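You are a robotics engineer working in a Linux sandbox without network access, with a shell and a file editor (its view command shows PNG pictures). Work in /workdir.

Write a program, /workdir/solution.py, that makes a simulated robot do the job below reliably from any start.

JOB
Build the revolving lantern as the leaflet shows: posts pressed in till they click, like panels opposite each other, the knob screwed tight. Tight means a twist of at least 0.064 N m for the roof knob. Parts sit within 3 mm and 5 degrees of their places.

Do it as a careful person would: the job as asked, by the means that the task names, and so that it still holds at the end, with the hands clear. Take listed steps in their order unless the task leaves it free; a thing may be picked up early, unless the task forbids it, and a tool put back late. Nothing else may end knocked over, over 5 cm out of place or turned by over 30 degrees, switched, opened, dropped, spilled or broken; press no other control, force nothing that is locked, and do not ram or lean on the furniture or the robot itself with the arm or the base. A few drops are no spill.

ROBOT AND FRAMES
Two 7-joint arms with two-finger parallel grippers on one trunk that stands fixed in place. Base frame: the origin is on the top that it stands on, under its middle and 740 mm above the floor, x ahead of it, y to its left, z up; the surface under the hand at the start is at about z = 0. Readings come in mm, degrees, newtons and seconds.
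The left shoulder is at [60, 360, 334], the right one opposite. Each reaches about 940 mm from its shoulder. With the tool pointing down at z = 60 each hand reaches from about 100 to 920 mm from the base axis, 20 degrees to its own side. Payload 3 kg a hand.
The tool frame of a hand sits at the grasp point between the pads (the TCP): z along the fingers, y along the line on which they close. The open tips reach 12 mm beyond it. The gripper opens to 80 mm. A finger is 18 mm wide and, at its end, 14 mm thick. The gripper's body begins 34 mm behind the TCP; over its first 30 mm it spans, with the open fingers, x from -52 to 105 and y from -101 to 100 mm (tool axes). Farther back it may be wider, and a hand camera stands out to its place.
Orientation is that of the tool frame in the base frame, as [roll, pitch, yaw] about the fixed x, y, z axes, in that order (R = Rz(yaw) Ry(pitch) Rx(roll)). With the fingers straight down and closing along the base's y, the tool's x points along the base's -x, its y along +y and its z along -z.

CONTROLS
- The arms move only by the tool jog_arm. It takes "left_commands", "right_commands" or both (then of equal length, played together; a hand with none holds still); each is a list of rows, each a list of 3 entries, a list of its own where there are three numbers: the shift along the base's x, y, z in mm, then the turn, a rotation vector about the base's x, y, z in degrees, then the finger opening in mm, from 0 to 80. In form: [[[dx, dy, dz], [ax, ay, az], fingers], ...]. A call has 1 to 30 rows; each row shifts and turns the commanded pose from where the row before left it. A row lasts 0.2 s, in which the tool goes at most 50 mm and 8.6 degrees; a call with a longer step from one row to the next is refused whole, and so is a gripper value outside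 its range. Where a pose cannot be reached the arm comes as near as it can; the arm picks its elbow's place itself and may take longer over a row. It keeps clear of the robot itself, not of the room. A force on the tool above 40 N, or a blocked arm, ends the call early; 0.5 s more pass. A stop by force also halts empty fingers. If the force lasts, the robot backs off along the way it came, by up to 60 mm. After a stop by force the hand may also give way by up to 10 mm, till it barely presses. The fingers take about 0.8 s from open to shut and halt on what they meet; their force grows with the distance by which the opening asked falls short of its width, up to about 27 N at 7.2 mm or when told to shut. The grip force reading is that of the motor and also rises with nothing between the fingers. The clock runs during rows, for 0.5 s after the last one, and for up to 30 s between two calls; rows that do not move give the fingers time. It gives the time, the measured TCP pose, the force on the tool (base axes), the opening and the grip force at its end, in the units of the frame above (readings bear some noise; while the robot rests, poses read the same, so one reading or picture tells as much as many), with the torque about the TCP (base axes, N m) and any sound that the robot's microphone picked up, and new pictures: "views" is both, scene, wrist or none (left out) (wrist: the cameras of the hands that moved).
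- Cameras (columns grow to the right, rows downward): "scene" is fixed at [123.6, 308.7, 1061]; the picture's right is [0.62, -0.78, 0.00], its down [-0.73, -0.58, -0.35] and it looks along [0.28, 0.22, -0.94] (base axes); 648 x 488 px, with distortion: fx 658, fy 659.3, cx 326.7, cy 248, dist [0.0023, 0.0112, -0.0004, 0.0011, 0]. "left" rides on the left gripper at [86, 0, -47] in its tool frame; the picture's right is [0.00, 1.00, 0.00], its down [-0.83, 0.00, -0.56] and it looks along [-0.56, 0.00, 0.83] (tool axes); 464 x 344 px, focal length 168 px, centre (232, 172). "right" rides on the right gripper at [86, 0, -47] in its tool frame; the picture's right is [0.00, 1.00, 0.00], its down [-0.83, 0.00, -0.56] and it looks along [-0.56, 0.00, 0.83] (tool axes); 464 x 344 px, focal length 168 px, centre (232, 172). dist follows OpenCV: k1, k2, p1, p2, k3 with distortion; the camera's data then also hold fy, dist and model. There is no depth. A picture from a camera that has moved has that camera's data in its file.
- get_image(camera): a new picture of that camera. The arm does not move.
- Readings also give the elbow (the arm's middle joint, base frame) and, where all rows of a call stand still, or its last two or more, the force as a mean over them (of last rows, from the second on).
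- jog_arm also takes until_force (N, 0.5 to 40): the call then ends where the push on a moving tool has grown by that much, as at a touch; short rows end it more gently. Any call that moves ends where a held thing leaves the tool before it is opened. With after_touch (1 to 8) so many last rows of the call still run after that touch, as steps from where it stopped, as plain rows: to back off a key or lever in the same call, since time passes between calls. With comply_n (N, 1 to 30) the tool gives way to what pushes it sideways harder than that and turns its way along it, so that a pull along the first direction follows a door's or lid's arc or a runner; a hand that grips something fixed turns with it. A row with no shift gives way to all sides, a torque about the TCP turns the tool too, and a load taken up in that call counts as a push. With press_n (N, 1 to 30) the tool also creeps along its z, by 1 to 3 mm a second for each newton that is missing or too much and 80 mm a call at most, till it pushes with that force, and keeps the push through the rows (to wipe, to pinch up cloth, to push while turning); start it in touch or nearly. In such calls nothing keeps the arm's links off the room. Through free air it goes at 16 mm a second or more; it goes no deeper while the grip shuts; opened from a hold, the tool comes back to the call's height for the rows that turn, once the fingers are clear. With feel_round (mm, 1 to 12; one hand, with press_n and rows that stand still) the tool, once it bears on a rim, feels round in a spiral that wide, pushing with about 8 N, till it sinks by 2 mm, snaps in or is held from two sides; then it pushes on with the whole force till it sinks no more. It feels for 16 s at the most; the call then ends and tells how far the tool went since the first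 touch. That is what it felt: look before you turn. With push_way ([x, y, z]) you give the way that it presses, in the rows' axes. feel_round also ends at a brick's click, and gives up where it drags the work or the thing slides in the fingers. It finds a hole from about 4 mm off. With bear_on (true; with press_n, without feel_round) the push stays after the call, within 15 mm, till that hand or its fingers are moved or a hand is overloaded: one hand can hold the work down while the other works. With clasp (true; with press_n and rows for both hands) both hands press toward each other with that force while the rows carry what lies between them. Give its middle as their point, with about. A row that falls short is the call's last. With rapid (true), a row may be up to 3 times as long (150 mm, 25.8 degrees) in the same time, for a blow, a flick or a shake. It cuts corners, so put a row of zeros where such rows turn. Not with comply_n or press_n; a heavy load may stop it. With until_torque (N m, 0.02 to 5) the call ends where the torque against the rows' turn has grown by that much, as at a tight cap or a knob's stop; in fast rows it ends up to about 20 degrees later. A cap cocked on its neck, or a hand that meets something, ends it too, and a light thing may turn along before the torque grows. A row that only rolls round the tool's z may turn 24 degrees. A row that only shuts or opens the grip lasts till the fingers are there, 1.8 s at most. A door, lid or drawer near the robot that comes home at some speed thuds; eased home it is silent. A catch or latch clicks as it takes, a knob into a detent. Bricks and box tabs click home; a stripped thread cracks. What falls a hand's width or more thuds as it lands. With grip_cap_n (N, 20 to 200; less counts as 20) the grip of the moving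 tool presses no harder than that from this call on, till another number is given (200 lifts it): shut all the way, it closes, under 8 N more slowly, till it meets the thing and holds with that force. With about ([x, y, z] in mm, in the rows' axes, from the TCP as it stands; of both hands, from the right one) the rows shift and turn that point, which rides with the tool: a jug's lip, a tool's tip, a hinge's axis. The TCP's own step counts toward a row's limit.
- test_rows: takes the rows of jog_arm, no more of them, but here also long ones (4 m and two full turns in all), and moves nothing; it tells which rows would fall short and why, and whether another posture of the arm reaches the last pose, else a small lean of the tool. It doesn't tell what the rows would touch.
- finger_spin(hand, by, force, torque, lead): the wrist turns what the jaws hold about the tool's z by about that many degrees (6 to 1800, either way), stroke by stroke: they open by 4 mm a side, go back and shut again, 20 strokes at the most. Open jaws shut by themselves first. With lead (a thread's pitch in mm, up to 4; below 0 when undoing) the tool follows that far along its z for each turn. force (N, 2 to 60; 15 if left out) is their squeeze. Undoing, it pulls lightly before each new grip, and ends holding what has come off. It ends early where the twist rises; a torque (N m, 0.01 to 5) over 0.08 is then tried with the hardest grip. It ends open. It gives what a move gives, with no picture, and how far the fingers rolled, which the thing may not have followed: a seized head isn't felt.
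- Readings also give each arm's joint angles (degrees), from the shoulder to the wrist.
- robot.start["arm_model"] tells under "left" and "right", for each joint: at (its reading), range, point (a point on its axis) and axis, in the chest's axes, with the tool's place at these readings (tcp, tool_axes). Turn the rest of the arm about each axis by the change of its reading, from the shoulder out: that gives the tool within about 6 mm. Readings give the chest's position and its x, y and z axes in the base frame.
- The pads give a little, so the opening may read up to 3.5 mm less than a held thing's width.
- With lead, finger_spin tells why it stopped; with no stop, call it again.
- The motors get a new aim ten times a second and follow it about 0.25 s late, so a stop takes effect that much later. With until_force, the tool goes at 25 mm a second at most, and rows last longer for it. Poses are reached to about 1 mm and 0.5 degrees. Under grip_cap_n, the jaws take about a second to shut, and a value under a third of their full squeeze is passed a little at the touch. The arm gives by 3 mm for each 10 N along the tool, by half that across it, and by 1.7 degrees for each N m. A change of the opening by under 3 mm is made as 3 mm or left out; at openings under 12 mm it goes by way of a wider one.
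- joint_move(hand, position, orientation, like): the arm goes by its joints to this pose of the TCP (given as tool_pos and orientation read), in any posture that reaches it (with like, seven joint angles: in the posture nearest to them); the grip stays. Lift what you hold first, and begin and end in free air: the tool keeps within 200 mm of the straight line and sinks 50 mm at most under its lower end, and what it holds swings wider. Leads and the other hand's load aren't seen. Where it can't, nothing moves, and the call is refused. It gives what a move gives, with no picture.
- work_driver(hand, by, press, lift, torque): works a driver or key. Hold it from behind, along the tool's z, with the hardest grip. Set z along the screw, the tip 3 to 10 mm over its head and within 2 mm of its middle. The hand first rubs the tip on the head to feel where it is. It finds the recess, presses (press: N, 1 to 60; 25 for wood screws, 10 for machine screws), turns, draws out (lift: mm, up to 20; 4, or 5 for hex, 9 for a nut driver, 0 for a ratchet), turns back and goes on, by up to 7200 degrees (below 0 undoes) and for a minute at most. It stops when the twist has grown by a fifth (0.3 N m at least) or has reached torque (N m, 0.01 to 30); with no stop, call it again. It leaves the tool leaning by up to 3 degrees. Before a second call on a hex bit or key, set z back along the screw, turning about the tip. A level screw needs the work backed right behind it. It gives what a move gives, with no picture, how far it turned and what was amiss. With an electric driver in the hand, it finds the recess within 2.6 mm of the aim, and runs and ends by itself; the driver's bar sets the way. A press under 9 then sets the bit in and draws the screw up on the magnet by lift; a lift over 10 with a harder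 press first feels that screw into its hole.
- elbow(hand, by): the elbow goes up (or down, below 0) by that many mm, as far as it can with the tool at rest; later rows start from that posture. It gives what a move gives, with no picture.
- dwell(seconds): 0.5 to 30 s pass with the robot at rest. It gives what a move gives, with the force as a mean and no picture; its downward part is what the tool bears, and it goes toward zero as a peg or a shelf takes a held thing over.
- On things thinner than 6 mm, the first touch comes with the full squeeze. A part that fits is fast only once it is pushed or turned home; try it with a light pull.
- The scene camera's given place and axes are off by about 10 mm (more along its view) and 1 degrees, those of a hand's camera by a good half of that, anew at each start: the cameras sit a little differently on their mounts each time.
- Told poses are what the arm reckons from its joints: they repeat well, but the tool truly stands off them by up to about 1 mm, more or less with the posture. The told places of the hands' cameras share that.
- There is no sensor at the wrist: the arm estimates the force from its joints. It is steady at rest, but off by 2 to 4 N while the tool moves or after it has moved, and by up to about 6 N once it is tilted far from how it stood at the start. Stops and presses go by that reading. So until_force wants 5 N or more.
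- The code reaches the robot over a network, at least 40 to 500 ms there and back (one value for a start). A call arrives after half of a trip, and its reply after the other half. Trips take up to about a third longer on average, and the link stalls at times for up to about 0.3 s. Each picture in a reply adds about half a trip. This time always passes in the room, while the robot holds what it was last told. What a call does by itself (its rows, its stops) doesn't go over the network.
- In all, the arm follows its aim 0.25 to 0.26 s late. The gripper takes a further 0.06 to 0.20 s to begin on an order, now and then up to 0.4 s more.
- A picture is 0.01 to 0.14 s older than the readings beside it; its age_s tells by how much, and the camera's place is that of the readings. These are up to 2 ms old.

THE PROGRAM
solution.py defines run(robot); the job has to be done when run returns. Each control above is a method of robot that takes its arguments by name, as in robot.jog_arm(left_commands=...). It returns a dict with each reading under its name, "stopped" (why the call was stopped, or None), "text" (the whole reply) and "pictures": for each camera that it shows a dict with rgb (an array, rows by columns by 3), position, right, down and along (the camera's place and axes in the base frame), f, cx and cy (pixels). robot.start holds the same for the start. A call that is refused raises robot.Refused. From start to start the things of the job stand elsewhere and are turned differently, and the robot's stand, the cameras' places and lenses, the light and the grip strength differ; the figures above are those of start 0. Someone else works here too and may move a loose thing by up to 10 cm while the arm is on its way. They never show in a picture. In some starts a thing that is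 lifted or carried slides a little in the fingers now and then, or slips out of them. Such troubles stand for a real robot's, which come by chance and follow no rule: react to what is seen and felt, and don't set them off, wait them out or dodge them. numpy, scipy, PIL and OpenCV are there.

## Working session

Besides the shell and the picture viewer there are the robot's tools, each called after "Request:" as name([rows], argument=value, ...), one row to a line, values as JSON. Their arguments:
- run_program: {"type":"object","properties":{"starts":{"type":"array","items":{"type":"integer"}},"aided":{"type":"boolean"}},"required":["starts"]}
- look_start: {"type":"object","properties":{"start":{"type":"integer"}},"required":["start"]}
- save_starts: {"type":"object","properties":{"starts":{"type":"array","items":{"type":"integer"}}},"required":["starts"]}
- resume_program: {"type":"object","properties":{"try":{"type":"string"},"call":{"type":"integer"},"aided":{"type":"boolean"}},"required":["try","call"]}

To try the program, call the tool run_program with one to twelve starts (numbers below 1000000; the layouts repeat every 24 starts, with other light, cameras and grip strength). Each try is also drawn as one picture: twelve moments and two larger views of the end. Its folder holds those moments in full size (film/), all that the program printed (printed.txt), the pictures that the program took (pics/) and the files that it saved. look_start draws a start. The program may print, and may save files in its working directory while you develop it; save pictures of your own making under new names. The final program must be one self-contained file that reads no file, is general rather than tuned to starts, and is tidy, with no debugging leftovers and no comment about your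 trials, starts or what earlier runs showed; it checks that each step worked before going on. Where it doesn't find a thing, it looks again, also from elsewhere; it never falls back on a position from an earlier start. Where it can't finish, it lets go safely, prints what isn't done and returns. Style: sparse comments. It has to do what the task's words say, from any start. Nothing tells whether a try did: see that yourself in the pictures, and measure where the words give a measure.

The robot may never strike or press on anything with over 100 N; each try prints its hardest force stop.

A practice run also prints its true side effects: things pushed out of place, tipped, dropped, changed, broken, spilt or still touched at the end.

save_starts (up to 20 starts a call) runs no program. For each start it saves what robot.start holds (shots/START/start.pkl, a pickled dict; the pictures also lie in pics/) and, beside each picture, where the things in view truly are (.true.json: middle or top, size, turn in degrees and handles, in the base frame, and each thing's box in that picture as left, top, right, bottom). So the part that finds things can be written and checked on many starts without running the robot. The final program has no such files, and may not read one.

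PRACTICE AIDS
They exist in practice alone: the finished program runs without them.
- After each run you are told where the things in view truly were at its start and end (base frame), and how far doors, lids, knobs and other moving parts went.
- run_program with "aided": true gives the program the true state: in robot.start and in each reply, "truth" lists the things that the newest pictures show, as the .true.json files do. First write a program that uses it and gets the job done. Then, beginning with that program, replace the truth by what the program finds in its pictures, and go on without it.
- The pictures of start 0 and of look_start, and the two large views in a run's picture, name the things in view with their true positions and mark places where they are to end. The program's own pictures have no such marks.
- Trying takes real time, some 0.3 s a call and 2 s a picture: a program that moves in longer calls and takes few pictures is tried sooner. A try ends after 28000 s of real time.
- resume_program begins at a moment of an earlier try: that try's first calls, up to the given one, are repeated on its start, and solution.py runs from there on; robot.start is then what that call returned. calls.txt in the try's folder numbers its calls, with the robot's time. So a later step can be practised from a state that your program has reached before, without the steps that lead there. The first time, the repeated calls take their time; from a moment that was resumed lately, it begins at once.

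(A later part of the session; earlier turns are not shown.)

Request:
resume_program(try="050_start15", call=655, aided=true)

```text
start 15: the program ran to its end; ended at 1445 s after 141 calls; force stops 0; side effects: none; picture: runs/058_start15/film.png
truly, at the start (base frame, mm): lantern base middle [261.0, 185.0, 11.0], turned -43.0 degrees; red lantern panel middle [352.0, 675.0, 59.0], turned -90.0 degrees; yellow lantern panel middle [432.0, 675.0, 59.0], turned -90.0 degrees; red lantern panel middle [392.0, 675.0, 59.0], turned -90.0 degrees; yellow lantern panel middle [472.0, 675.0, 59.0], turned -90.0 degrees; round lamp middle [549.0, 682.0, 12.0], turned 122.0 degrees; brass spindle middle [213.0, 554.0, 56.0], turned -87.0 degrees; picture drum middle [417.0, 193.0, 29.0], turned 48.0 degrees; top frame middle [244.0, 396.0, 6.0], turned 12.0 degrees; lantern roof middle [420.0, 395.0, 36.0], turned 81.0 degrees; grooved post middle [392.0, 562.0, 75.0], turned -87.0 degrees; grooved post middle [347.0, 560.0, 75.0], turned -87.0 degrees; grooved post middle [302.0, 558.0, 75.0], turned -87.0 degrees; grooved post middle [258.0, 556.0, 75.0], turned -87.0 degrees; roof knob middle [184.0, 617.0, 13.0], turned 11.0 degrees; feed guide middle [421.0, -45.0, 46.0], turned -90.0 degrees
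truly, at the end (base frame, mm): lantern base middle [403.0, 215.0, 11.0], turned -41.0 degrees; red lantern panel middle [444.0, 180.0, 76.0], turned -131.0 degrees; yellow lantern panel middle [432.0, 674.0, 59.0], turned -88.0 degrees; red lantern panel middle [363.0, 250.0, 76.0], turned -131.0 degrees; yellow lantern panel middle [438.0, 256.0, 76.0], turned -41.0 degrees; round lamp middle [403.0, 215.0, 26.0], turned 27.0 degrees; picture drum middle [403.0, 215.0, 87.0], turned 96.0 degrees; top frame middle [403.0, 215.0, 138.0], turned -131.0 degrees; lantern roof middle [403.0, 215.0, 172.0], turned 51.0 degrees; grooved post middle [479.0, 220.0, 78.0], turned -132.0 degrees; grooved post middle [398.0, 291.0, 78.0], turned -131.0 degrees; grooved post middle [327.0, 210.0, 78.0], turned -131.0 degrees; grooved post middle [408.0, 138.0, 78.0], turned 139.0 degrees; roof knob middle [403.0, 215.0, 215.0], turned -178.0 degrees; ringed roller middle [255.0, -45.0, 70.0], turned -90.0 degrees; fluted roller middle [345.0, -45.0, 81.0], turned -90.0 degrees
3] [ -1 -95] 24.4 t1284 None None 
stroke lanb [403 215  11] y-41 t0 picd [403 215  87] y96 t0 lanr [402 215 172] y47 t0 roob [402 215 217] y161 t0 [402.3, 214.7, 213.5] [  0 -95] 25.2 t1291 None None 
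stroke lanb [403 215  11] y-41 t0 picd [403 215  87] y96 t0 lanr [403 215 172] y47 t0 roob [403 215 217] y60 t0 [402.6, 214.5, 214.0] [ -1 -94] 25.6 t1297 None None 
stroke lanb [403 215  11] y-41 t0 picd [403 215  87] y96 t0 lanr [403 215 172] y47 t0 roob [403 215 217] y-40 t0 [402.5, 214.5, 213.7] [  0 -94] 24.8 t1304 None None 
stroke lanb [403 215  11] y-41 t0 picd [403 215  87] y96 t0 lanr [403 215 172] y47 t0 roob [403 215 216] y-140 t0 [402.6, 214.6, 214.0] [ -1 -94] 24.8 t1311 None None 
stroke lanb [403 215  11] y-41 t0 picd [403 215  87] y96 t0 lanr [403 215 172] y47 t0 roob [403 215 216] y121 t0 [402.6, 214.4, 213.3] [  0 -94] 24.8 t1318 None None 
stroke lanb [403 215  11] y-41 t0 picd [403 215  87] y96 t0 lanr [403 215 172] y47 t0 roob [403 215 216] y21 t0 [402.7, 214.4, 213.7] [ -1 -94] 25.2 t1325 None None 
stroke lanb [403 215  11] y-41 t0 picd [403 215  87] y96 t0 lanr [403 215 172] y47 t0 roob [403 215 216] y-79 t0 [403.1, 214.2, 213.9] [  0 -95] 25.2 t1333 None None 
spin lanb [403 215  11] y-41 t0 picd [403 215  87] y96 t0 lanr [403 215 172] y51 t0 roob [403 215 215] y157 t0 [403.0, 215.0, 213.0] [  4 -60] 38.8 t1354 89.0 3 the torque asked for
spin lanb [403 215  11] y-41 t0 picd [403 215  87] y96 t0 lanr [403 215 172] y49 t0 roob [403 215 215] y151 t0 [402.7, 214.8, 212.9] [ 12 -13] 39.2 t1370 2.0 2 the torque asked for
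undo 0.05 spin lanb [403 215  11] y-41 t0 picd [403 215  87] y96 t0 lanr [403 215 172] y50 t0 roob [403 215 215] y152 t0 [402.9, 214.8, 214.0] [15  4] 39.6 t1389 -2.0 2 the torque asked for
undo 0.064 spin lanb [403 215  11] y-41 t0 picd [403 215  87] y96 t0 lanr [403 215 172] y50 t0 roob [403 215 215] y155 t0 [402.7, 214.7, 213.9] [16  7] 39.6 t1404 -2.0 2 the torque asked for
undo 0.08 spin lanb [403 215  11] y-41 t0 picd [403 215  87] y96 t0 lanr [403 215 172] y50 t0 roob [403 215 215] y158 t0 [402.6, 214.5, 213.6] [16  9] 39.6 t1420 -2.0 2 the torque asked for
undo 0.096 spin lanb [403 215  11] y-41 t0 picd [403 215  87] y96 t0 lanr [403 215 172] y49 t0 roob [403 215 215] y162 t0 [403.2, 214.5, 213.3] [16 12] 39.6 t1435 -2.0 2 the torque asked for
undo 0.11 spin lanb [403 215  11] y-41 t0 picd [403 215  87] y96 t0 lanr [403 215 172] y51 t0 roob [403 215 215] y-178 t0 [402.7, 215.2, 214.3] [17 18] 39.2 t1444 -20.0 1
```

```bash
cd /workdir; cat runs/058_start15/printed.txt | cut -c1-330 | sed 's/lanb \[403 215  11\] y-41 t0 picd \[403 215  87\] y96 t0/same/'
```

```text
stroke same lanr [402 214 172] y47 t0 roob [402 214 221] y20 t0 [402.6, 214.9, 213.8] [  0 -94] 25.6 t1204 None None 
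stroke same lanr [403 215 172] y47 t0 roob [403 215 221] y-81 t0 [402.6, 214.6, 214.1] [  1 -95] 25.2 t1211 None None 
stroke same lanr [403 215 172] y47 t0 roob [403 215 220] y179 t0 [403.0, 214.8, 213.6] [  0 -95] 25.2 t1218 None None 
stroke same lanr [403 215 172] y47 t0 roob [403 215 220] y79 t0 [402.8, 214.9, 214.1] [ -1 -95] 24.8 t1224 None None 
stroke same lanr [403 215 172] y47 t0 roob [402 215 220] y-20 t0 [402.5, 214.8, 214.0] [  0 -95] 25.2 t1231 None None 
stroke same lanr [403 215 172] y47 t0 roob [403 215 220] y-120 t0 [402.8, 214.9, 213.9] [  0 -94] 25.6 t1237 None None 
stroke same lanr [402 215 172] y47 t0 roob [402 215 219] y139 t0 [402.1, 214.6, 213.7] [  0 -94] 24.8 t1244 None None 
stroke same lanr [402 215 172] y47 t0 roob [402 215 219] y39 t0 [402.4, 214.6, 213.2] [  0 -94] 24.4 t1251 None None 
stroke same lanr [402 215 172] y47 t0 roob [402 215 219] y-61 t0 [402.3, 214.6, 213.5] [  0 -94] 24.8 t1257 None None 
stroke same lanr [403 215 172] y47 t0 roob [403 215 218] y-161 t0 [402.5, 214.5, 213.9] [  0 -94] 25.6 t1264 None None 
stroke same lanr [402 215 172] y47 t0 roob [402 215 218] y99 t0 [402.7, 215.1, 213.7] [ -1 -94] 25.2 t1271 None None 
stroke same lanr [403 215 172] y47 t0 roob [403 215 218] y0 t0 [402.7, 214.9, 213.5] [  0 -94] 24.8 t1278 None None 
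stroke same lanr [402 215 172] y47 t0 roob [402 215 218] y-100 t0 [402.2, 214.6, 213.3] [ -1 -95] 24.4 t1284 None None 
stroke same lanr [402 215 172] y47 t0 roob [402 215 217] y161 t0 [402.3, 214.7, 213.5] [  0 -95] 25.2 t1291 None None 
stroke same lanr [403 215 172] y47 t0 roob [403 215 217] y60 t0 [402.6, 214.5, 214.0] [ -1 -94] 25.6 t1297 None None 
stroke same lanr [403 215 172] y47 t0 roob [403 215 217] y-40 t0 [402.5, 214.5, 213.7] [  0 -94] 24.8 t1304 None None 
stroke same lanr [403 215 172] y47 t0 roob [403 215 216] y-140 t0 [402.6, 214.6, 214.0] [ -1 -94] 24.8 t1311 None None 
stroke same lanr [403 215 172] y47 t0 roob [403 215 216] y121 t0 [402.6, 214.4, 213.3] [  0 -94] 24.8 t1318 None None 
stroke same lanr [403 215 172] y47 t0 roob [403 215 216] y21 t0 [402.7, 214.4, 213.7] [ -1 -94] 25.2 t1325 None None 
stroke same lanr [403 215 172] y47 t0 roob [403 215 216] y-79 t0 [403.1, 214.2, 213.9] [  0 -95] 25.2 t1333 None None 
spin same lanr [403 215 172] y51 t0 roob [403 215 215] y157 t0 [403.0, 215.0, 213.0] [  4 -60] 38.8 t1354 89.0 3 the torque asked for
spin same lanr [403 215 172] y49 t0 roob [403 215 215] y151 t0 [402.7, 214.8, 212.9] [ 12 -13] 39.2 t1370 2.0 2 the torque asked for
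undo 0.05 spin same lanr [403 215 172] y50 t0 roob [403 215 215] y152 t0 [402.9, 214.8, 214.0] [15  4] 39.6 t1389 -2.0 2 the torque asked for
undo 0.064 spin same lanr [403 215 172] y50 t0 roob [403 215 215] y155 t0 [402.7, 214.7, 213.9] [16  7] 39.6 t1404 -2.0 2 the torque asked for
undo 0.08 spin same lanr [403 215 172] y50 t0 roob [403 215 215] y158 t0 [402.6, 214.5, 213.6] [16  9] 39.6 t1420 -2.0 2 the torque asked for
undo 0.096 spin same lanr [403 215 172] y49 t0 roob [403 215 215] y162 t0 [403.2, 214.5, 213.3] [16 12] 39.6 t1435 -2.0 2 the torque asked for
undo 0.11 spin same lanr [403 215 172] y51 t0 roob [403 215 215] y-178 t0 [402.7, 215.2, 214.3] [17 18] 39.2 t1444 -20.0 1 
```

```bash
cd /workdir; ./fin; cat dev/lint.py | head -40; python3 -m pyflakes solution.py 2>&1 | head; grep -n -E "note|truth|refusal|\.last\b" solution.py | head
```

```text
2246 lines
import sys,dis,builtins,runpy,types,ast,re
src=open(sys.argv[1]).read(); G=runpy.run_path(sys.argv[1])
def walk(c):
    for i in dis.get_instructions(c):
        if i.opname=='LOAD_GLOBAL' and i.argval not in G and not hasattr(builtins,i.argval): print('UNDEFINED',i.argval,c.co_name)
    for k in c.co_consts:
        if isinstance(k,types.CodeType): walk(k)
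walk(compile(src,'s','exec'))
defs=set(re.findall(r'def (\w+)',src))|set(re.findall(r'\.(\w+)(?=[\w\., ]* = )',src))|set(re.findall(r'^    (\w+) ?=',src,re.M))
for n in ast.walk(ast.parse(src)):
    if isinstance(n,ast.Attribute) and isinstance(n.value,ast.Name) and n.value.id in('self','arm','load','thing','builder') and n.attr not in defs and not n.attr.isupper(): print('ATTR?',n.value.id,n.attr,n.lineno)
python3.13: No module named pyflakes
```

Request:
run_program(starts=[52,53,54,58])

```text
start 52: the program ran to its end; ended at 1249 s after 679 calls; force stops 0; side effects: none; picture: runs/059_start52/film.png
truly, at the start (base frame, mm): lantern base middle [228.0, -90.0, 11.0], turned 80.0 degrees; red lantern panel middle [364.0, 398.0, 59.0], turned -111.0 degrees; yellow lantern panel middle [438.0, 369.0, 59.0], turned -111.0 degrees; red lantern panel middle [401.0, 384.0, 59.0], turned -111.0 degrees; yellow lantern panel middle [476.0, 354.0, 59.0], turned -111.0 degrees; round lamp middle [157.0, 253.0, 12.0], turned 99.0 degrees; brass spindle middle [240.0, 260.0, 56.0], turned -90.0 degrees; picture drum middle [393.0, -173.0, 29.0], turned 87.0 degrees; top frame middle [202.0, 116.0, 6.0], turned 107.0 degrees; lantern roof middle [425.0, 16.0, 36.0], turned -165.0 degrees; grooved post middle [420.0, 260.0, 75.0], turned -90.0 degrees; grooved post middle [375.0, 260.0, 75.0], turned -90.0 degrees; grooved post middle [330.0, 260.0, 75.0], turned -90.0 degrees; grooved post middle [285.0, 260.0, 75.0], turned -90.0 degrees; roof knob middle [378.0, 186.0, 13.0], turned -149.0 degrees; lantern leaflet middle [647.0, 81.0, 133.0], turned -91.0 degrees
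truly, at the end (base frame, mm): lantern base middle [229.0, -86.0, 11.0], turned 80.0 degrees; top frame middle [229.0, -86.0, 138.0], turned 171.0 degrees; lantern roof middle [229.0, -86.0, 172.0], turned -98.0 degrees; grooved post middle [166.0, -130.0, 78.0], turned 170.0 degrees; grooved post middle [185.0, -23.0, 78.0], turned -101.0 degrees; roof knob middle [229.0, -86.0, 215.0], turned 156.0 degrees
The lantern is built.

start 53: the program ran to its end; ended at 1731 s after 917 calls; force stops 1, the hardest at 40 N; side effects: none; picture: runs/059_start53/film.png
truly, at the start (base frame, mm): lantern base middle [214.0, -11.0, 11.0], turned -74.0 degrees; red lantern panel middle [398.0, 473.0, 59.0], turned -87.0 degrees; yellow lantern panel middle [477.0, 477.0, 59.0], turned -87.0 degrees; red lantern panel middle [438.0, 475.0, 59.0], turned -87.0 degrees; yellow lantern panel middle [517.0, 479.0, 59.0], turned -87.0 degrees; round lamp middle [165.0, 451.0, 12.0], turned -175.0 degrees; brass spindle middle [285.0, 381.0, 56.0], turned -97.0 degrees; picture drum middle [330.0, 245.0, 29.0], turned -149.0 degrees; top frame middle [190.0, 223.0, 6.0], turned -162.0 degrees; lantern roof middle [460.0, 233.0, 36.0], turned 2.0 degrees; grooved post middle [463.0, 357.0, 75.0], turned -97.0 degrees; grooved post middle [419.0, 363.0, 75.0], turned -97.0 degrees; grooved post middle [374.0, 369.0, 75.0], turned -97.0 degrees; grooved post middle [329.0, 375.0, 75.0], turned -97.0 degrees; roof knob middle [241.0, 484.0, 13.0], turned 167.0 degrees; lantern leaflet middle [649.0, 99.0, 133.0], turned -91.0 degrees
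truly, at the end (base frame, mm): lantern base middle [215.0, -11.0, 11.0], turned -75.0 degrees; top frame middle [215.0, -11.0, 138.0], turned -166.0 degrees; lantern roof middle [215.0, -11.0, 172.0], turned 15.0 degrees; grooved post middle [149.0, 28.0, 78.0], turned -75.0 degrees; grooved post middle [254.0, 55.0, 78.0], turned -166.0 degrees; roof knob middle [215.0, -11.0, 215.0], turned 52.0 degrees
The lantern is built.

start 54: the program ran to its end; ended at 1339 s after 695 calls; force stops 0; side effects: none; picture: runs/059_start54/film.png
truly, at the start (base frame, mm): lantern base middle [306.0, -74.0, 11.0], turned -85.0 degrees; red lantern panel middle [462.0, 373.0, 59.0], turned -86.0 degrees; yellow lantern panel middle [542.0, 378.0, 59.0], turned -86.0 degrees; red lantern panel middle [502.0, 376.0, 59.0], turned -86.0 degrees; yellow lantern panel middle [582.0, 381.0, 59.0], turned -86.0 degrees; round lamp middle [257.0, 339.0, 12.0], turned -40.0 degrees; brass spindle middle [248.0, 265.0, 56.0], turned -97.0 degrees; picture drum middle [472.0, -116.0, 29.0], turned 94.0 degrees; top frame middle [189.0, 113.0, 6.0], turned -110.0 degrees; lantern roof middle [426.0, 95.0, 36.0], turned -90.0 degrees; grooved post middle [427.0, 244.0, 75.0], turned -97.0 degrees; grooved post middle [382.0, 249.0, 75.0], turned -97.0 degrees; grooved post middle [338.0, 254.0, 75.0], turned -97.0 degrees; grooved post middle [293.0, 259.0, 75.0], turned -97.0 degrees; roof knob middle [281.0, 429.0, 13.0], turned -29.0 degrees; lantern leaflet middle [643.0, 93.0, 133.0], turned -93.0 degrees
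truly, at the end (base frame, mm): lantern base middle [306.0, -74.0, 11.0], turned -85.0 degrees; top frame middle [306.0, -74.0, 138.0], turned -86.0 degrees; lantern roof middle [306.0, -74.0, 172.0], turned 95.0 degrees; grooved post middle [257.0, -133.0, 78.0], turned 95.0 degrees; grooved post middle [247.0, -25.0, 78.0], turned -84.0 degrees; roof knob middle [306.0, -74.0, 215.0], turned -117.0 degrees
The lantern is built.

start 58: the program ran to its end; ended at 1233 s after 693 calls; force stops 0; side effects: none; picture: runs/059_start58/film.png
truly, at the start (base frame, mm): lantern base middle [245.0, -61.0, 11.0], turned -159.0 degrees; red lantern panel middle [443.0, 326.0, 59.0], turned -60.0 degrees; yellow lantern panel middle [512.0, 367.0, 59.0], turned -60.0 degrees; red lantern panel middle [478.0, 346.0, 59.0], turned -60.0 degrees; yellow lantern panel middle [547.0, 387.0, 59.0], turned -60.0 degrees; round lamp middle [247.0, 377.0, 12.0], turned -139.0 degrees; brass spindle middle [188.0, 271.0, 56.0], turned -91.0 degrees; picture drum middle [412.0, -72.0, 29.0], turned 36.0 degrees; top frame middle [275.0, 120.0, 6.0], turned -90.0 degrees; lantern roof middle [444.0, 120.0, 36.0], turned 15.0 degrees; grooved post middle [368.0, 268.0, 75.0], turned -91.0 degrees; grooved post middle [323.0, 269.0, 75.0], turned -91.0 degrees; grooved post middle [278.0, 269.0, 75.0], turned -91.0 degrees; grooved post middle [233.0, 270.0, 75.0], turned -91.0 degrees; roof knob middle [107.0, 141.0, 13.0], turned -144.0 degrees; lantern leaflet middle [654.0, 41.0, 133.0], turned -89.0 degrees
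truly, at the end (base frame, mm): lantern base middle [246.0, -61.0, 11.0], turned -159.0 degrees; top frame middle [246.0, -61.0, 138.0], turned -69.0 degrees; lantern roof middle [246.0, -61.0, 172.0], turned -158.0 degrees; grooved post middle [277.0, 9.0, 78.0], turned -69.0 degrees; grooved post middle [176.0, -30.0, 78.0], turned 111.0 degrees; roof knob middle [246.0, -61.0, 215.0], turned -90.0 degrees
The lantern is built.
```

```bash
cd /workdir; cp solution.py tmp/fin_059.py; ls runs/059_start53; grep -n -i -E "force|limit|thud|stop" runs/059_start53/calls.txt | head; cat runs/059_start53/printed.txt; head -3 runs/059_start53/calls.txt; ls runs/059_start53/pics | wc -l; ls runs/059_start53/pics | head -5
```

```text
calls.txt
film
film.png
pics
printed.txt
solution.py
The lantern is built.
1 1.4 s jog_arm
2 2.8 s jog_arm
3 3.4 s test_rows
316
000_left.json
000_left.png
000_right.json
000_right.png
000_scene.json
```

View /workdir/runs/059_start53/film.png

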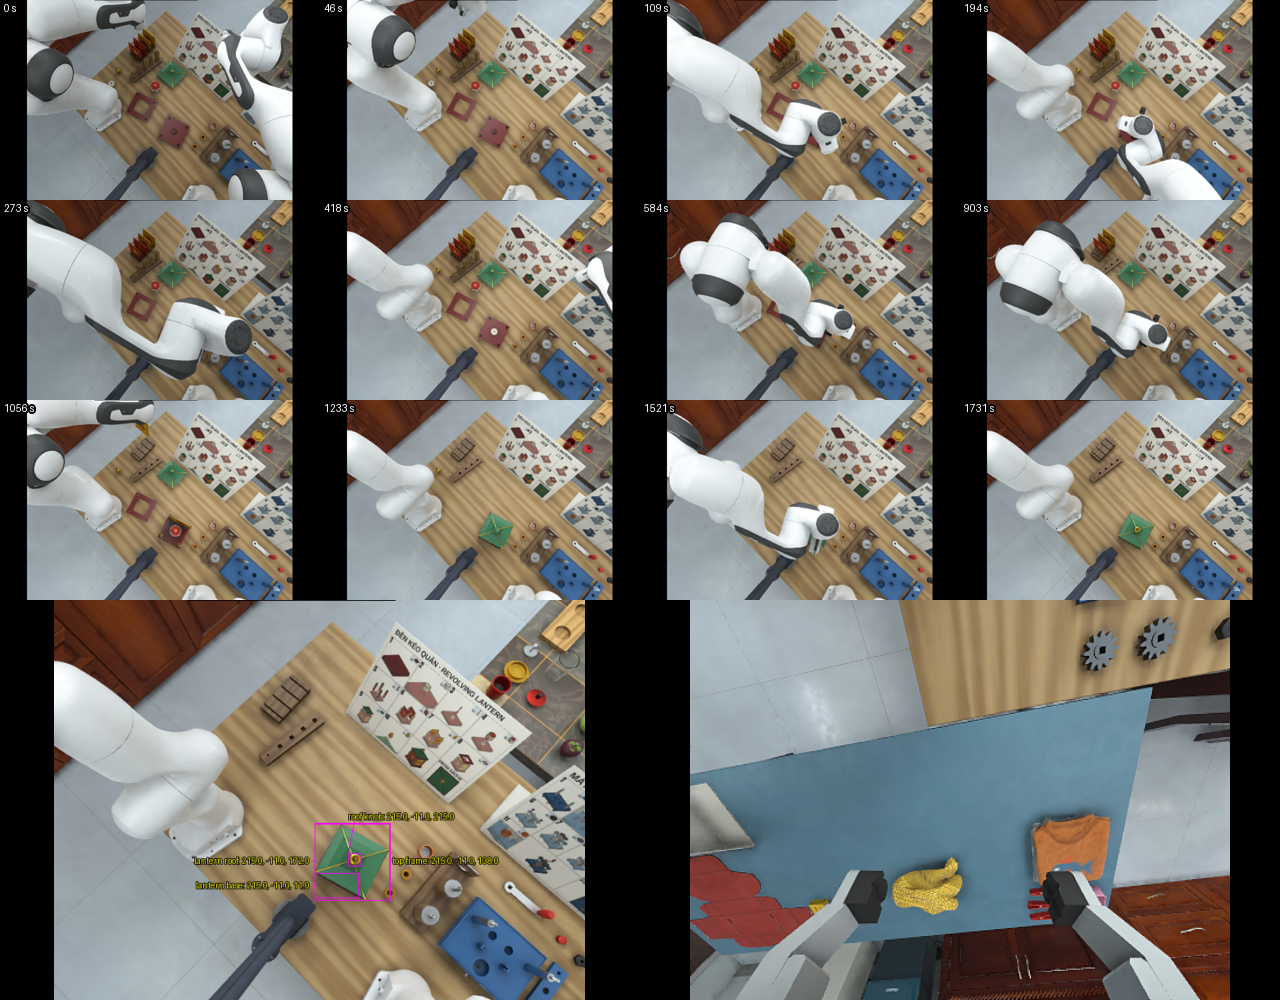

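```bash
cd /workdir; ./mk e16; cat tmp/s.sh; cat tmp/n.sh
```

```text
#!/bin/bash
for r in runs/$1*/; do echo "== $r $(grep -c '^shut' $r/notes.txt) grips; $(grep -c SLID $r/notes.txt) slid"; sed 's/ M\[[^]]*\]//; s/; the commanded pose.*//; s/  */ /g' $r/notes.txt | grep -E "^(HARD|dragged|LOST|Setback|Blocked|BUMP|MISS|JOINT|short|DONE|doubts|found|knob|FORCED|.*Failed:|.*Error| OFF)" | cut -c1-${2:-150}; done
#!/bin/bash
# usage: n.sh run [pattern]
sed 's/stopped in row \([0-9]*\) ([a-z]* hand): the force on the tool changed by as much as was asked; the commanded.*/TOUCH\1/; s/ M\[[^]]*\]//; s/; the commanded pose.*//; s/  */ /g' runs/$1*/notes.txt | grep -E "${2:-.}" | cut -c1-${3:-170}
```

Request:
run_program(starts=[53,59,60,62,64,65,67,48], aided=true)

```text
start 53: the program ran to its end; ended at 1712 s after 944 calls; force stops 0; side effects: none; picture: runs/060_start53/film.png
truly, at the start (base frame, mm): lantern base middle [214.0, -11.0, 11.0], turned -74.0 degrees; red lantern panel middle [398.0, 473.0, 59.0], turned -87.0 degrees; yellow lantern panel middle [477.0, 477.0, 59.0], turned -87.0 degrees; red lantern panel middle [438.0, 475.0, 59.0], turned -87.0 degrees; yellow lantern panel middle [517.0, 479.0, 59.0], turned -87.0 degrees; round lamp middle [165.0, 451.0, 12.0], turned -175.0 degrees; brass spindle middle [285.0, 381.0, 56.0], turned -97.0 degrees; picture drum middle [330.0, 245.0, 29.0], turned -149.0 degrees; top frame middle [190.0, 223.0, 6.0], turned -162.0 degrees; lantern roof middle [460.0, 233.0, 36.0], turned 2.0 degrees; grooved post middle [463.0, 357.0, 75.0], turned -97.0 degrees; grooved post middle [419.0, 363.0, 75.0], turned -97.0 degrees; grooved post middle [374.0, 369.0, 75.0], turned -97.0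 degrees; grooved post middle [329.0, 375.0, 75.0], turned -97.0 degrees; roof knob middle [241.0, 484.0, 13.0], turned 167.0 degrees; lantern leaflet middle [649.0, 99.0, 133.0], turned -91.0 degrees
truly, at the end (base frame, mm): lantern base middle [214.0, -11.0, 11.0], turned -74.0 degrees; yellow lantern panel middle [477.0, 477.0, 59.0], turned -88.0 degrees; red lantern panel middle [200.0, 40.0, 76.0], turned -164.0 degrees; yellow lantern panel middle [266.0, 3.0, 76.0], turned -74.0 degrees; top frame middle [214.0, -11.0, 138.0], turned -165.0 degrees; lantern roof middle [214.0, -11.0, 172.0], turned 16.0 degrees; grooved post middle [281.0, -48.0, 78.0], turned 106.0 degrees; grooved post middle [148.0, 26.0, 78.0], turned -74.0 degrees; grooved post middle [251.0, 55.0, 78.0], turned -164.0 degrees; roof knob middle [214.0, -11.0, 215.0], turned -7.0 degrees

start 59: the program ran to its end; ended at 1216 s after 673 calls; force stops 0; side effects: none; picture: runs/060_start59/film.png
truly, at the start (base frame, mm): lantern base middle [219.0, -39.0, 11.0], turned 179.0 degrees; red lantern panel middle [470.0, 326.0, 59.0], turned -88.0 degrees; yellow lantern panel middle [550.0, 329.0, 59.0], turned -88.0 degrees; red lantern panel middle [510.0, 327.0, 59.0], turned -88.0 degrees; yellow lantern panel middle [590.0, 330.0, 59.0], turned -88.0 degrees; round lamp middle [493.0, 425.0, 12.0], turned -30.0 degrees; brass spindle middle [233.0, 282.0, 56.0], turned -97.0 degrees; picture drum middle [394.0, -115.0, 29.0], turned -150.0 degrees; top frame middle [213.0, 127.0, 6.0], turned -92.0 degrees; lantern roof middle [446.0, 50.0, 36.0], turned 73.0 degrees; grooved post middle [412.0, 260.0, 75.0], turned -97.0 degrees; grooved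 post middle [367.0, 266.0, 75.0], turned -97.0 degrees; grooved post middle [323.0, 271.0, 75.0], turned -97.0 degrees; grooved post middle [278.0, 276.0, 75.0], turned -97.0 degrees; roof knob middle [234.0, 424.0, 13.0], turned 133.0 degrees; lantern leaflet middle [656.0, 53.0, 133.0], turned -90.0 degrees
truly, at the end (base frame, mm): lantern base middle [220.0, -40.0, 11.0], turned 179.0 degrees; yellow lantern panel middle [550.0, 328.0, 59.0], turned -88.0 degrees; red lantern panel middle [222.0, 13.0, 76.0], turned 179.0 degrees; yellow lantern panel middle [275.0, -42.0, 76.0], turned -91.0 degrees; top frame middle [220.0, -40.0, 138.0], turned -92.0 degrees; lantern roof middle [220.0, -41.0, 172.0], turned -2.0 degrees; grooved post middle [276.0, 12.0, 78.0], turned -92.0 degrees; grooved post middle [273.0, -96.0, 78.0], turned -2.0 degrees; grooved post middle [168.0, 15.0, 78.0], turned -92.0 degrees; roof knob middle [220.0, -41.0, 215.0], turned 52.0 degrees

start 60: the program ran to its end; ended at 757 s after 348 calls; force stops 1, the hardest at 40 N; side effects: none; picture: runs/060_start60/film.png
truly, at the start (base frame, mm): lantern base middle [250.0, 197.0, 11.0], turned 64.0 degrees; red lantern panel middle [440.0, 653.0, 59.0], turned -91.0 degrees; yellow lantern panel middle [520.0, 651.0, 59.0], turned -91.0 degrees; red lantern panel middle [480.0, 652.0, 59.0], turned -91.0 degrees; yellow lantern panel middle [560.0, 651.0, 59.0], turned -91.0 degrees; round lamp middle [226.0, 638.0, 12.0], turned 11.0 degrees; brass spindle middle [251.0, 565.0, 56.0], turned -91.0 degrees; picture drum middle [441.0, 248.0, 29.0], turned 118.0 degrees; top frame middle [254.0, 424.0, 6.0], turned 27.0 degrees; lantern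 roof middle [445.0, 411.0, 36.0], turned -87.0 degrees; grooved post middle [431.0, 561.0, 75.0], turned -91.0 degrees; grooved post middle [386.0, 562.0, 75.0], turned -91.0 degrees; grooved post middle [341.0, 563.0, 75.0], turned -91.0 degrees; grooved post middle [296.0, 564.0, 75.0], turned -91.0 degrees; roof knob middle [111.0, 644.0, 13.0], turned 170.0 degrees; feed guide middle [421.0, -45.0, 46.0], turned -90.0 degrees
truly, at the end (base frame, mm): lantern base middle [388.0, 181.0, 11.0], turned 66.0 degrees; red lantern panel middle [440.0, 653.0, 59.0], turned -91.0 degrees; yellow lantern panel middle [520.0, 651.0, 59.0], turned -91.0 degrees; red lantern panel middle [480.0, 652.0, 59.0], turned -91.0 degrees; yellow lantern panel middle [560.0, 651.0, 59.0], turned -91.0 degrees; round lamp middle [387.0, 181.0, 26.0], turned -120.0 degrees; brass spindle middle [388.0, 178.0, 72.0], turned 45.0 degrees; picture drum middle [419.0, 219.0, 51.0], turned -40.0 degrees; top frame middle [254.0, 424.0, 6.0], turned 27.0 degrees; lantern roof middle [445.0, 411.0, 36.0], turned -87.0 degrees; grooved post middle [416.0, 110.0, 78.0], turned -114.0 degrees; grooved post middle [386.0, 562.0, 75.0], turned -91.0 degrees; grooved post middle [341.0, 563.0, 75.0], turned -91.0 degrees; grooved post middle [296.0, 564.0, 75.0], turned -91.0 degrees; roof knob middle [111.0, 644.0, 13.0], turned 170.0 degrees

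start 62: the program ran to its end; ended at 1258 s after 749 calls; force stops 0; side effects: none; picture: runs/060_start62/film.png
truly, at the start (base frame, mm): lantern base middle [216.0, 210.0, 11.0], turned -136.0 degrees; red lantern panel middle [415.0, 691.0, 59.0], turned -102.0 degrees; yellow lantern panel middle [493.0, 673.0, 59.0], turned -102.0 degrees; red lantern panel middle [454.0, 682.0, 59.0], turned -102.0 degrees; yellow lantern panel middle [532.0, 665.0, 59.0], turned -102.0 degrees; round lamp middle [156.0, 655.0, 12.0], turned 98.0 degrees; brass spindle middle [171.0, 573.0, 56.0], turned -89.0 degrees; picture drum middle [429.0, 146.0, 29.0], turned -67.0 degrees; top frame middle [268.0, 440.0, 6.0], turned 169.0 degrees; lantern roof middle [440.0, 380.0, 36.0], turned -178.0 degrees; grooved post middle [351.0, 576.0, 75.0], turned -89.0 degrees; grooved post middle [306.0, 575.0, 75.0], turned -89.0 degrees; grooved post middle [261.0, 574.0, 75.0], turned -89.0 degrees; grooved post middle [216.0, 574.0, 75.0], turned -89.0 degrees; roof knob middle [490.0, 513.0, 13.0], turned -102.0 degrees; feed guide middle [421.0, -45.0, 46.0], turned -90.0 degrees
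truly, at the end (base frame, mm): lantern base middle [414.0, 209.0, 11.0], turned -136.0 degrees; yellow lantern panel middle [494.0, 673.0, 59.0], turned -102.0 degrees; red lantern panel middle [376.0, 248.0, 76.0], turned 44.0 degrees; top frame middle [413.0, 208.0, 138.0], turned 44.0 degrees; lantern roof middle [413.0, 208.0, 172.0], turned 136.0 degrees; grooved post middle [337.0, 210.0, 78.0], turned -135.0 degrees; grooved post middle [414.0, 285.0, 78.0], turned 134.0 degrees; grooved post middle [413.0, 133.0, 78.0], turned 135.0 degrees; roof knob middle [413.0, 208.0, 215.0], turned 32.0 degrees

start 64: the program ran to its end; ended at 1293 s after 677 calls; force stops 0; side effects: none; picture: runs/060_start64/film.png
truly, at the start (base frame, mm): lantern base middle [239.0, -10.0, 11.0], turned -177.0 degrees; red lantern panel middle [342.0, 462.0, 59.0], turned -83.0 degrees; yellow lantern panel middle [421.0, 472.0, 59.0], turned -83.0 degrees; red lantern panel middle [382.0, 467.0, 59.0], turned -83.0 degrees; yellow lantern panel middle [461.0, 477.0, 59.0], turned -83.0 degrees; round lamp middle [175.0, 441.0, 12.0], turned 62.0 degrees; brass spindle middle [242.0, 332.0, 56.0], turned -91.0 degrees; picture drum middle [486.0, -84.0, 29.0], turned 133.0 degrees; top frame middle [234.0, 177.0, 6.0], turned -92.0 degrees; lantern roof middle [451.0, 139.0, 36.0], turned 101.0 degrees; grooved post middle [422.0, 330.0, 75.0], turned -91.0 degrees; grooved post middle [377.0, 330.0, 75.0], turned -91.0 degrees; grooved post middle [332.0, 331.0, 75.0], turned -91.0 degrees; grooved post middle [287.0, 332.0, 75.0], turned -91.0 degrees; roof knob middle [87.0, 198.0, 13.0], turned 106.0 degrees; lantern leaflet middle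 [654.0, 111.0, 133.0], turned -89.0 degrees
truly, at the end (base frame, mm): lantern base middle [240.0, -10.0, 11.0], turned -177.0 degrees; red lantern panel middle [243.0, -64.0, 76.0], turned -177.0 degrees; yellow lantern panel middle [421.0, 472.0, 59.0], turned -83.0 degrees; top frame middle [240.0, -10.0, 138.0], turned -87.0 degrees; lantern roof middle [240.0, -10.0, 172.0], turned -176.0 degrees; grooved post middle [182.0, 41.0, 78.0], turned -87.0 degrees; grooved post middle [297.0, -61.0, 78.0], turned -176.0 degrees; grooved post middle [189.0, -67.0, 78.0], turned -87.0 degrees; roof knob middle [240.0, -10.0, 215.0], turned 130.0 degrees

start 65: the program ran to its end; ended at 1224 s after 691 calls; force stops 0; side effects: none; picture: runs/060_start65/film.png
truly, at the start (base frame, mm): lantern base middle [226.0, -84.0, 11.0], turned 166.0 degrees; red lantern panel middle [402.0, 401.0, 59.0], turned -92.0 degrees; yellow lantern panel middle [482.0, 398.0, 59.0], turned -92.0 degrees; red lantern panel middle [442.0, 399.0, 59.0], turned -92.0 degrees; yellow lantern panel middle [522.0, 396.0, 59.0], turned -92.0 degrees; round lamp middle [260.0, 371.0, 12.0], turned -59.0 degrees; brass spindle middle [240.0, 260.0, 56.0], turned -90.0 degrees; picture drum middle [409.0, -96.0, 29.0], turned -122.0 degrees; top frame middle [250.0, 121.0, 6.0], turned -123.0 degrees; lantern roof middle [451.0, 79.0, 36.0], turned -89.0 degrees; grooved post middle [420.0, 260.0, 75.0], turned -90.0 degrees; grooved post middle [375.0, 260.0, 75.0], turned -90.0 degrees; grooved post middle [330.0, 260.0, 75.0], turned -90.0 degrees; grooved post middle [285.0, 260.0, 75.0], turned -90.0 degrees; roof knob middle [503.0, 221.0, 13.0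], turned -81.0 degrees; lantern leaflet middle [650.0, 117.0, 133.0], turned -89.0 degrees
truly, at the end (base frame, mm): lantern base middle [227.0, -84.0, 11.0], turned 166.0 degrees; yellow lantern panel middle [482.0, 398.0, 59.0], turned -92.0 degrees; red lantern panel middle [240.0, -32.0, 76.0], turned -14.0 degrees; top frame middle [227.0, -84.0, 138.0], turned -105.0 degrees; lantern roof middle [227.0, -84.0, 172.0], turned 75.0 degrees; grooved post middle [161.0, -123.0, 78.0], turned 75.0 degrees; grooved post middle [188.0, -18.0, 78.0], turned 166.0 degrees; grooved post middle [292.0, -45.0, 78.0], turned 165.0 degrees; roof knob middle [227.0, -84.0, 215.0], turned 69.0 degrees

start 67: the program ran to its end; ended at 1303 s after 690 calls; force stops 0; side effects: none; picture: runs/060_start67/film.png
truly, at the start (base frame, mm): lantern base middle [232.0, 201.0, 11.0], turned 107.0 degrees; red lantern panel middle [244.0, 703.0, 59.0], turned -94.0 degrees; yellow lantern panel middle [324.0, 698.0, 59.0], turned -94.0 degrees; red lantern panel middle [284.0, 701.0, 59.0], turned -94.0 degrees; yellow lantern panel middle [364.0, 695.0, 59.0], turned -94.0 degrees; round lamp middle [113.0, 571.0, 12.0], turned -23.0 degrees; brass spindle middle [273.0, 585.0, 56.0], turned -91.0 degrees; picture drum middle [442.0, 223.0, 29.0], turned 71.0 degrees; top frame middle [284.0, 383.0, 6.0], turned -89.0 degrees; lantern roof middle [442.0, 463.0, 36.0], turned 174.0 degrees; grooved post middle [453.0, 582.0, 75.0], turned -91.0 degrees; grooved post middle [408.0, 583.0, 75.0], turned -91.0 degrees; grooved post middle [363.0, 583.0, 75.0], turned -91.0 degrees; grooved post middle [318.0, 584.0, 75.0], turned -91.0 degrees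; roof knob middle [135.0, 509.0, 13.0], turned -164.0 degrees; feed guide middle [421.0, -45.0, 46.0], turned -90.0 degrees
truly, at the end (base frame, mm): lantern base middle [388.0, 178.0, 11.0], turned 107.0 degrees; yellow lantern panel middle [327.0, 697.0, 59.0], turned -95.0 degrees; red lantern panel middle [372.0, 229.0, 76.0], turned -162.0 degrees; round lamp middle [387.0, 177.0, 26.0], turned 166.0 degrees; top frame middle [388.0, 179.0, 138.0], turned -73.0 degrees; lantern roof middle [388.0, 178.0, 172.0], turned -72.0 degrees; grooved post middle [423.0, 245.0, 78.0], turned -162.0 degrees; grooved post middle [320.0, 213.0, 78.0], turned -73.0 degrees; grooved post middle [352.0, 110.0, 78.0], turned 107.0 degrees; roof knob middle [388.0, 178.0, 215.0], turned -66.0 degrees

start 48: the program ran to its end; ended at 1139 s after 630 calls; force stops 0; side effects: none; picture: runs/060_start48/film.png
truly, at the start (base frame, mm): lantern base middle [344.0, 285.0, 11.0], turned -150.0 degrees; red lantern panel middle [450.0, 713.0, 59.0], turned -71.0 degrees; yellow lantern panel middle [526.0, 739.0, 59.0], turned -71.0 degrees; red lantern panel middle [488.0, 726.0, 59.0], turned -71.0 degrees; yellow lantern panel middle [564.0, 752.0, 59.0], turned -71.0 degrees; round lamp middle [315.0, 811.0, 12.0], turned -50.0 degrees; brass spindle middle [162.0, 666.0, 56.0], turned -85.0 degrees; picture drum middle [491.0, 307.0, 29.0], turned 103.0 degrees; top frame middle [219.0, 514.0, 6.0], turned 68.0 degrees; lantern roof middle [443.0, 513.0, 36.0], turned -94.0 degrees; grooved post middle [342.0, 680.0, 75.0], turned -85.0 degrees; grooved post middle [297.0, 677.0, 75.0], turned -85.0 degrees; grooved post middle [252.0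, 673.0, 75.0], turned -85.0 degrees; grooved post middle [207.0, 669.0, 75.0], turned -85.0 degrees; roof knob middle [259.0, 748.0, 13.0], turned 168.0 degrees; mill leaflet middle [649.0, -135.0, 133.0], turned -90.0 degrees
truly, at the end (base frame, mm): lantern base middle [416.0, 274.0, 11.0], turned -148.0 degrees; red lantern panel middle [444.0, 227.0, 76.0], turned -149.0 degrees; yellow lantern panel middle [525.0, 739.0, 59.0], turned -71.0 degrees; red lantern panel middle [388.0, 319.0, 76.0], turned 32.0 degrees; yellow lantern panel middle [461.0, 302.0, 76.0], turned -59.0 degrees; round lamp middle [416.0, 274.0, 26.0], turned -148.0 degrees; picture drum middle [417.0, 274.0, 87.0], turned -125.0 degrees; top frame middle [416.0, 274.0, 138.0], turned 32.0 degrees; lantern roof middle [392.0, 619.0, 39.0], turned 99.0 degrees; grooved post middle [490.0, 256.0, 78.0], turned 122.0 degrees; grooved post middle [398.0, 199.0, 78.0], turned 122.0 degrees; grooved post middle [342.0, 292.0, 78.0], turned -58.0 degrees; grooved post middle [434.0, 348.0, 78.0], turned -148.0 degrees; roof knob middle [391.0, 615.0, 88.0], turned 0.0 degrees
```

```bash
cd /workdir; for d in runs/060_*; do echo "== $d"; grep -E "^(PEEK|HARD|Setback|Blocked|EXC|DONE|doubts|MISS|BUMP|JOINT|dragged)|OFF" $d/notes.txt | cut -c1-230; echo strokes $(grep -c '^stroke' $d/notes.txt) $(grep '^spin' $d/notes.txt | sed 's/.*fingers rolled: //' | cut -c1-40 | tr '\n' ';'); done
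```

```text
== runs/060_start48
    OFF roof knob 8
dragged [420. 276.] l t365 [493.7 257.  119. ] F[-1.9  0.7  0.3] M[0.02, 0.18, 0.1] gap 18.0/29 
PEEK roof [([416.0, 274.0, 11.0], 0), ([417.0, 274.0, 87.0], 0)]
Setback: the knob could not be reached: the knob is not where it was
MISS knob 9.90
Setback: the base is not seen where it was
EXC Traceback (most recent call last):
doubts []
strokes 0
== runs/060_start53
PEEK roof [([214.0, -11.0, 11.0], 0), ([214.0, -12.0, 87.0], 0)]
Setback: the right hand could not get to [ -23. -833.  360.]
Setback: the right hand could not get to [ -23. -833.  360.]
PEEK knob [([214.0, -11.0, 11.0], 0), ([214.0, -12.0, 87.0], 0)]
DONE
doubts []
strokes 20 89.0 | strokes: 3 | stopped: the twist a;2.0 | strokes: 2 | stopped: the twist at;
== runs/060_start59
PEEK roof [([220.0, -40.0, 11.0], 0), ([221.0, -41.0, 87.0], 0)]
PEEK knob [([220.0, -40.0, 11.0], 0), ([221.0, -41.0, 87.0], 0)]
DONE
doubts []
strokes 20 115.0 | strokes: 3 | stopped: the twist ;2.0 | strokes: 2 | stopped: the twist at;
== runs/060_start60
dragged [396. 180.] l t449 [418.8 108.1 120.1] F[-3.2 -1.1 -0.5] M[-0.13, -0.19, -0.13] gap 17.9/41 heard: thud
HARD jog_arm t743 right [ 619. -478.  234.] ['stopped in row 2 (right hand): the force on the tool passed its limit at 40 N (the readings are from after the stop); the commanded pose is now the me']
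EXC Traceback (most recent call last):
doubts ['the drum may not stand upright']
strokes 0
== runs/060_start62
Setback: the drum could not be reached: the drum is not where it was
dragged [420. 204.] l t418 [496.8 203.4 120. ] F[-0.8 -0.4  1.7] M[-0.23, 0.26, 0.09] gap 17.9/34 
Setback: the post could not be reached: the left hand could not get to [217. 573. 169.]
PEEK roof [([414.0, 209.0, 11.0], 0), ([416.0, 208.0, 87.0], 0)]
PEEK knob [([414.0, 209.0, 11.0], 0), ([416.0, 208.0, 87.0], 0)]
DONE
doubts []
strokes 20 87.0 | strokes: 3 | stopped: the twist a;2.0 | strokes: 2 | stopped: the twist at;
== runs/060_start64
PEEK roof [([240.0, -10.0, 11.0], 0), ([240.0, -11.0, 87.0], 0)]
PEEK knob [([240.0, -10.0, 11.0], 0), ([240.0, -11.0, 87.0], 0)]
DONE
doubts []
strokes 20 89.0 | strokes: 3 | stopped: the twist a;2.0 | strokes: 2 | stopped: the twist at;
== runs/060_start65
PEEK roof [([227.0, -84.0, 11.0], 0), ([228.0, -83.0, 87.0], 0)]
HARD jog_arm t948 right [379.  96.  26.] ['the right wrist leant on something, up to 41 N']
HARD jog_arm t949 right [379.  96.  26.] ['the right wrist leant on something, up to 11 N']
HARD jog_arm t951 right [379.  95.  86.] ['the right wrist leant on something, up to 10 N']
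PEEK knob [([227.0, -84.0, 11.0], 0), ([228.0, -83.0, 87.0], 0)]
DONE
doubts []
strokes 20 90.0 | strokes: 3 | stopped: the twist a;12.0 | strokes: 2 | stopped: the twist a;
== runs/060_start67
dragged [396. 180.] l t426 [462.3 143.3 121. ] F[-4.1  2.1  0.2] M[-0.03, 0.17, -0.07] gap 17.9/35 
PEEK roof [([388.0, 178.0, 11.0], 0), ([387.0, 177.0, 87.0], 0)]
PEEK knob [([388.0, 178.0, 11.0], 0), ([387.0, 177.0, 87.0], 0)]
DONE
doubts []
strokes 20 87.0 | strokes: 3 | stopped: the twist a;2.0 | strokes: 2 | stopped: the twist at;
```

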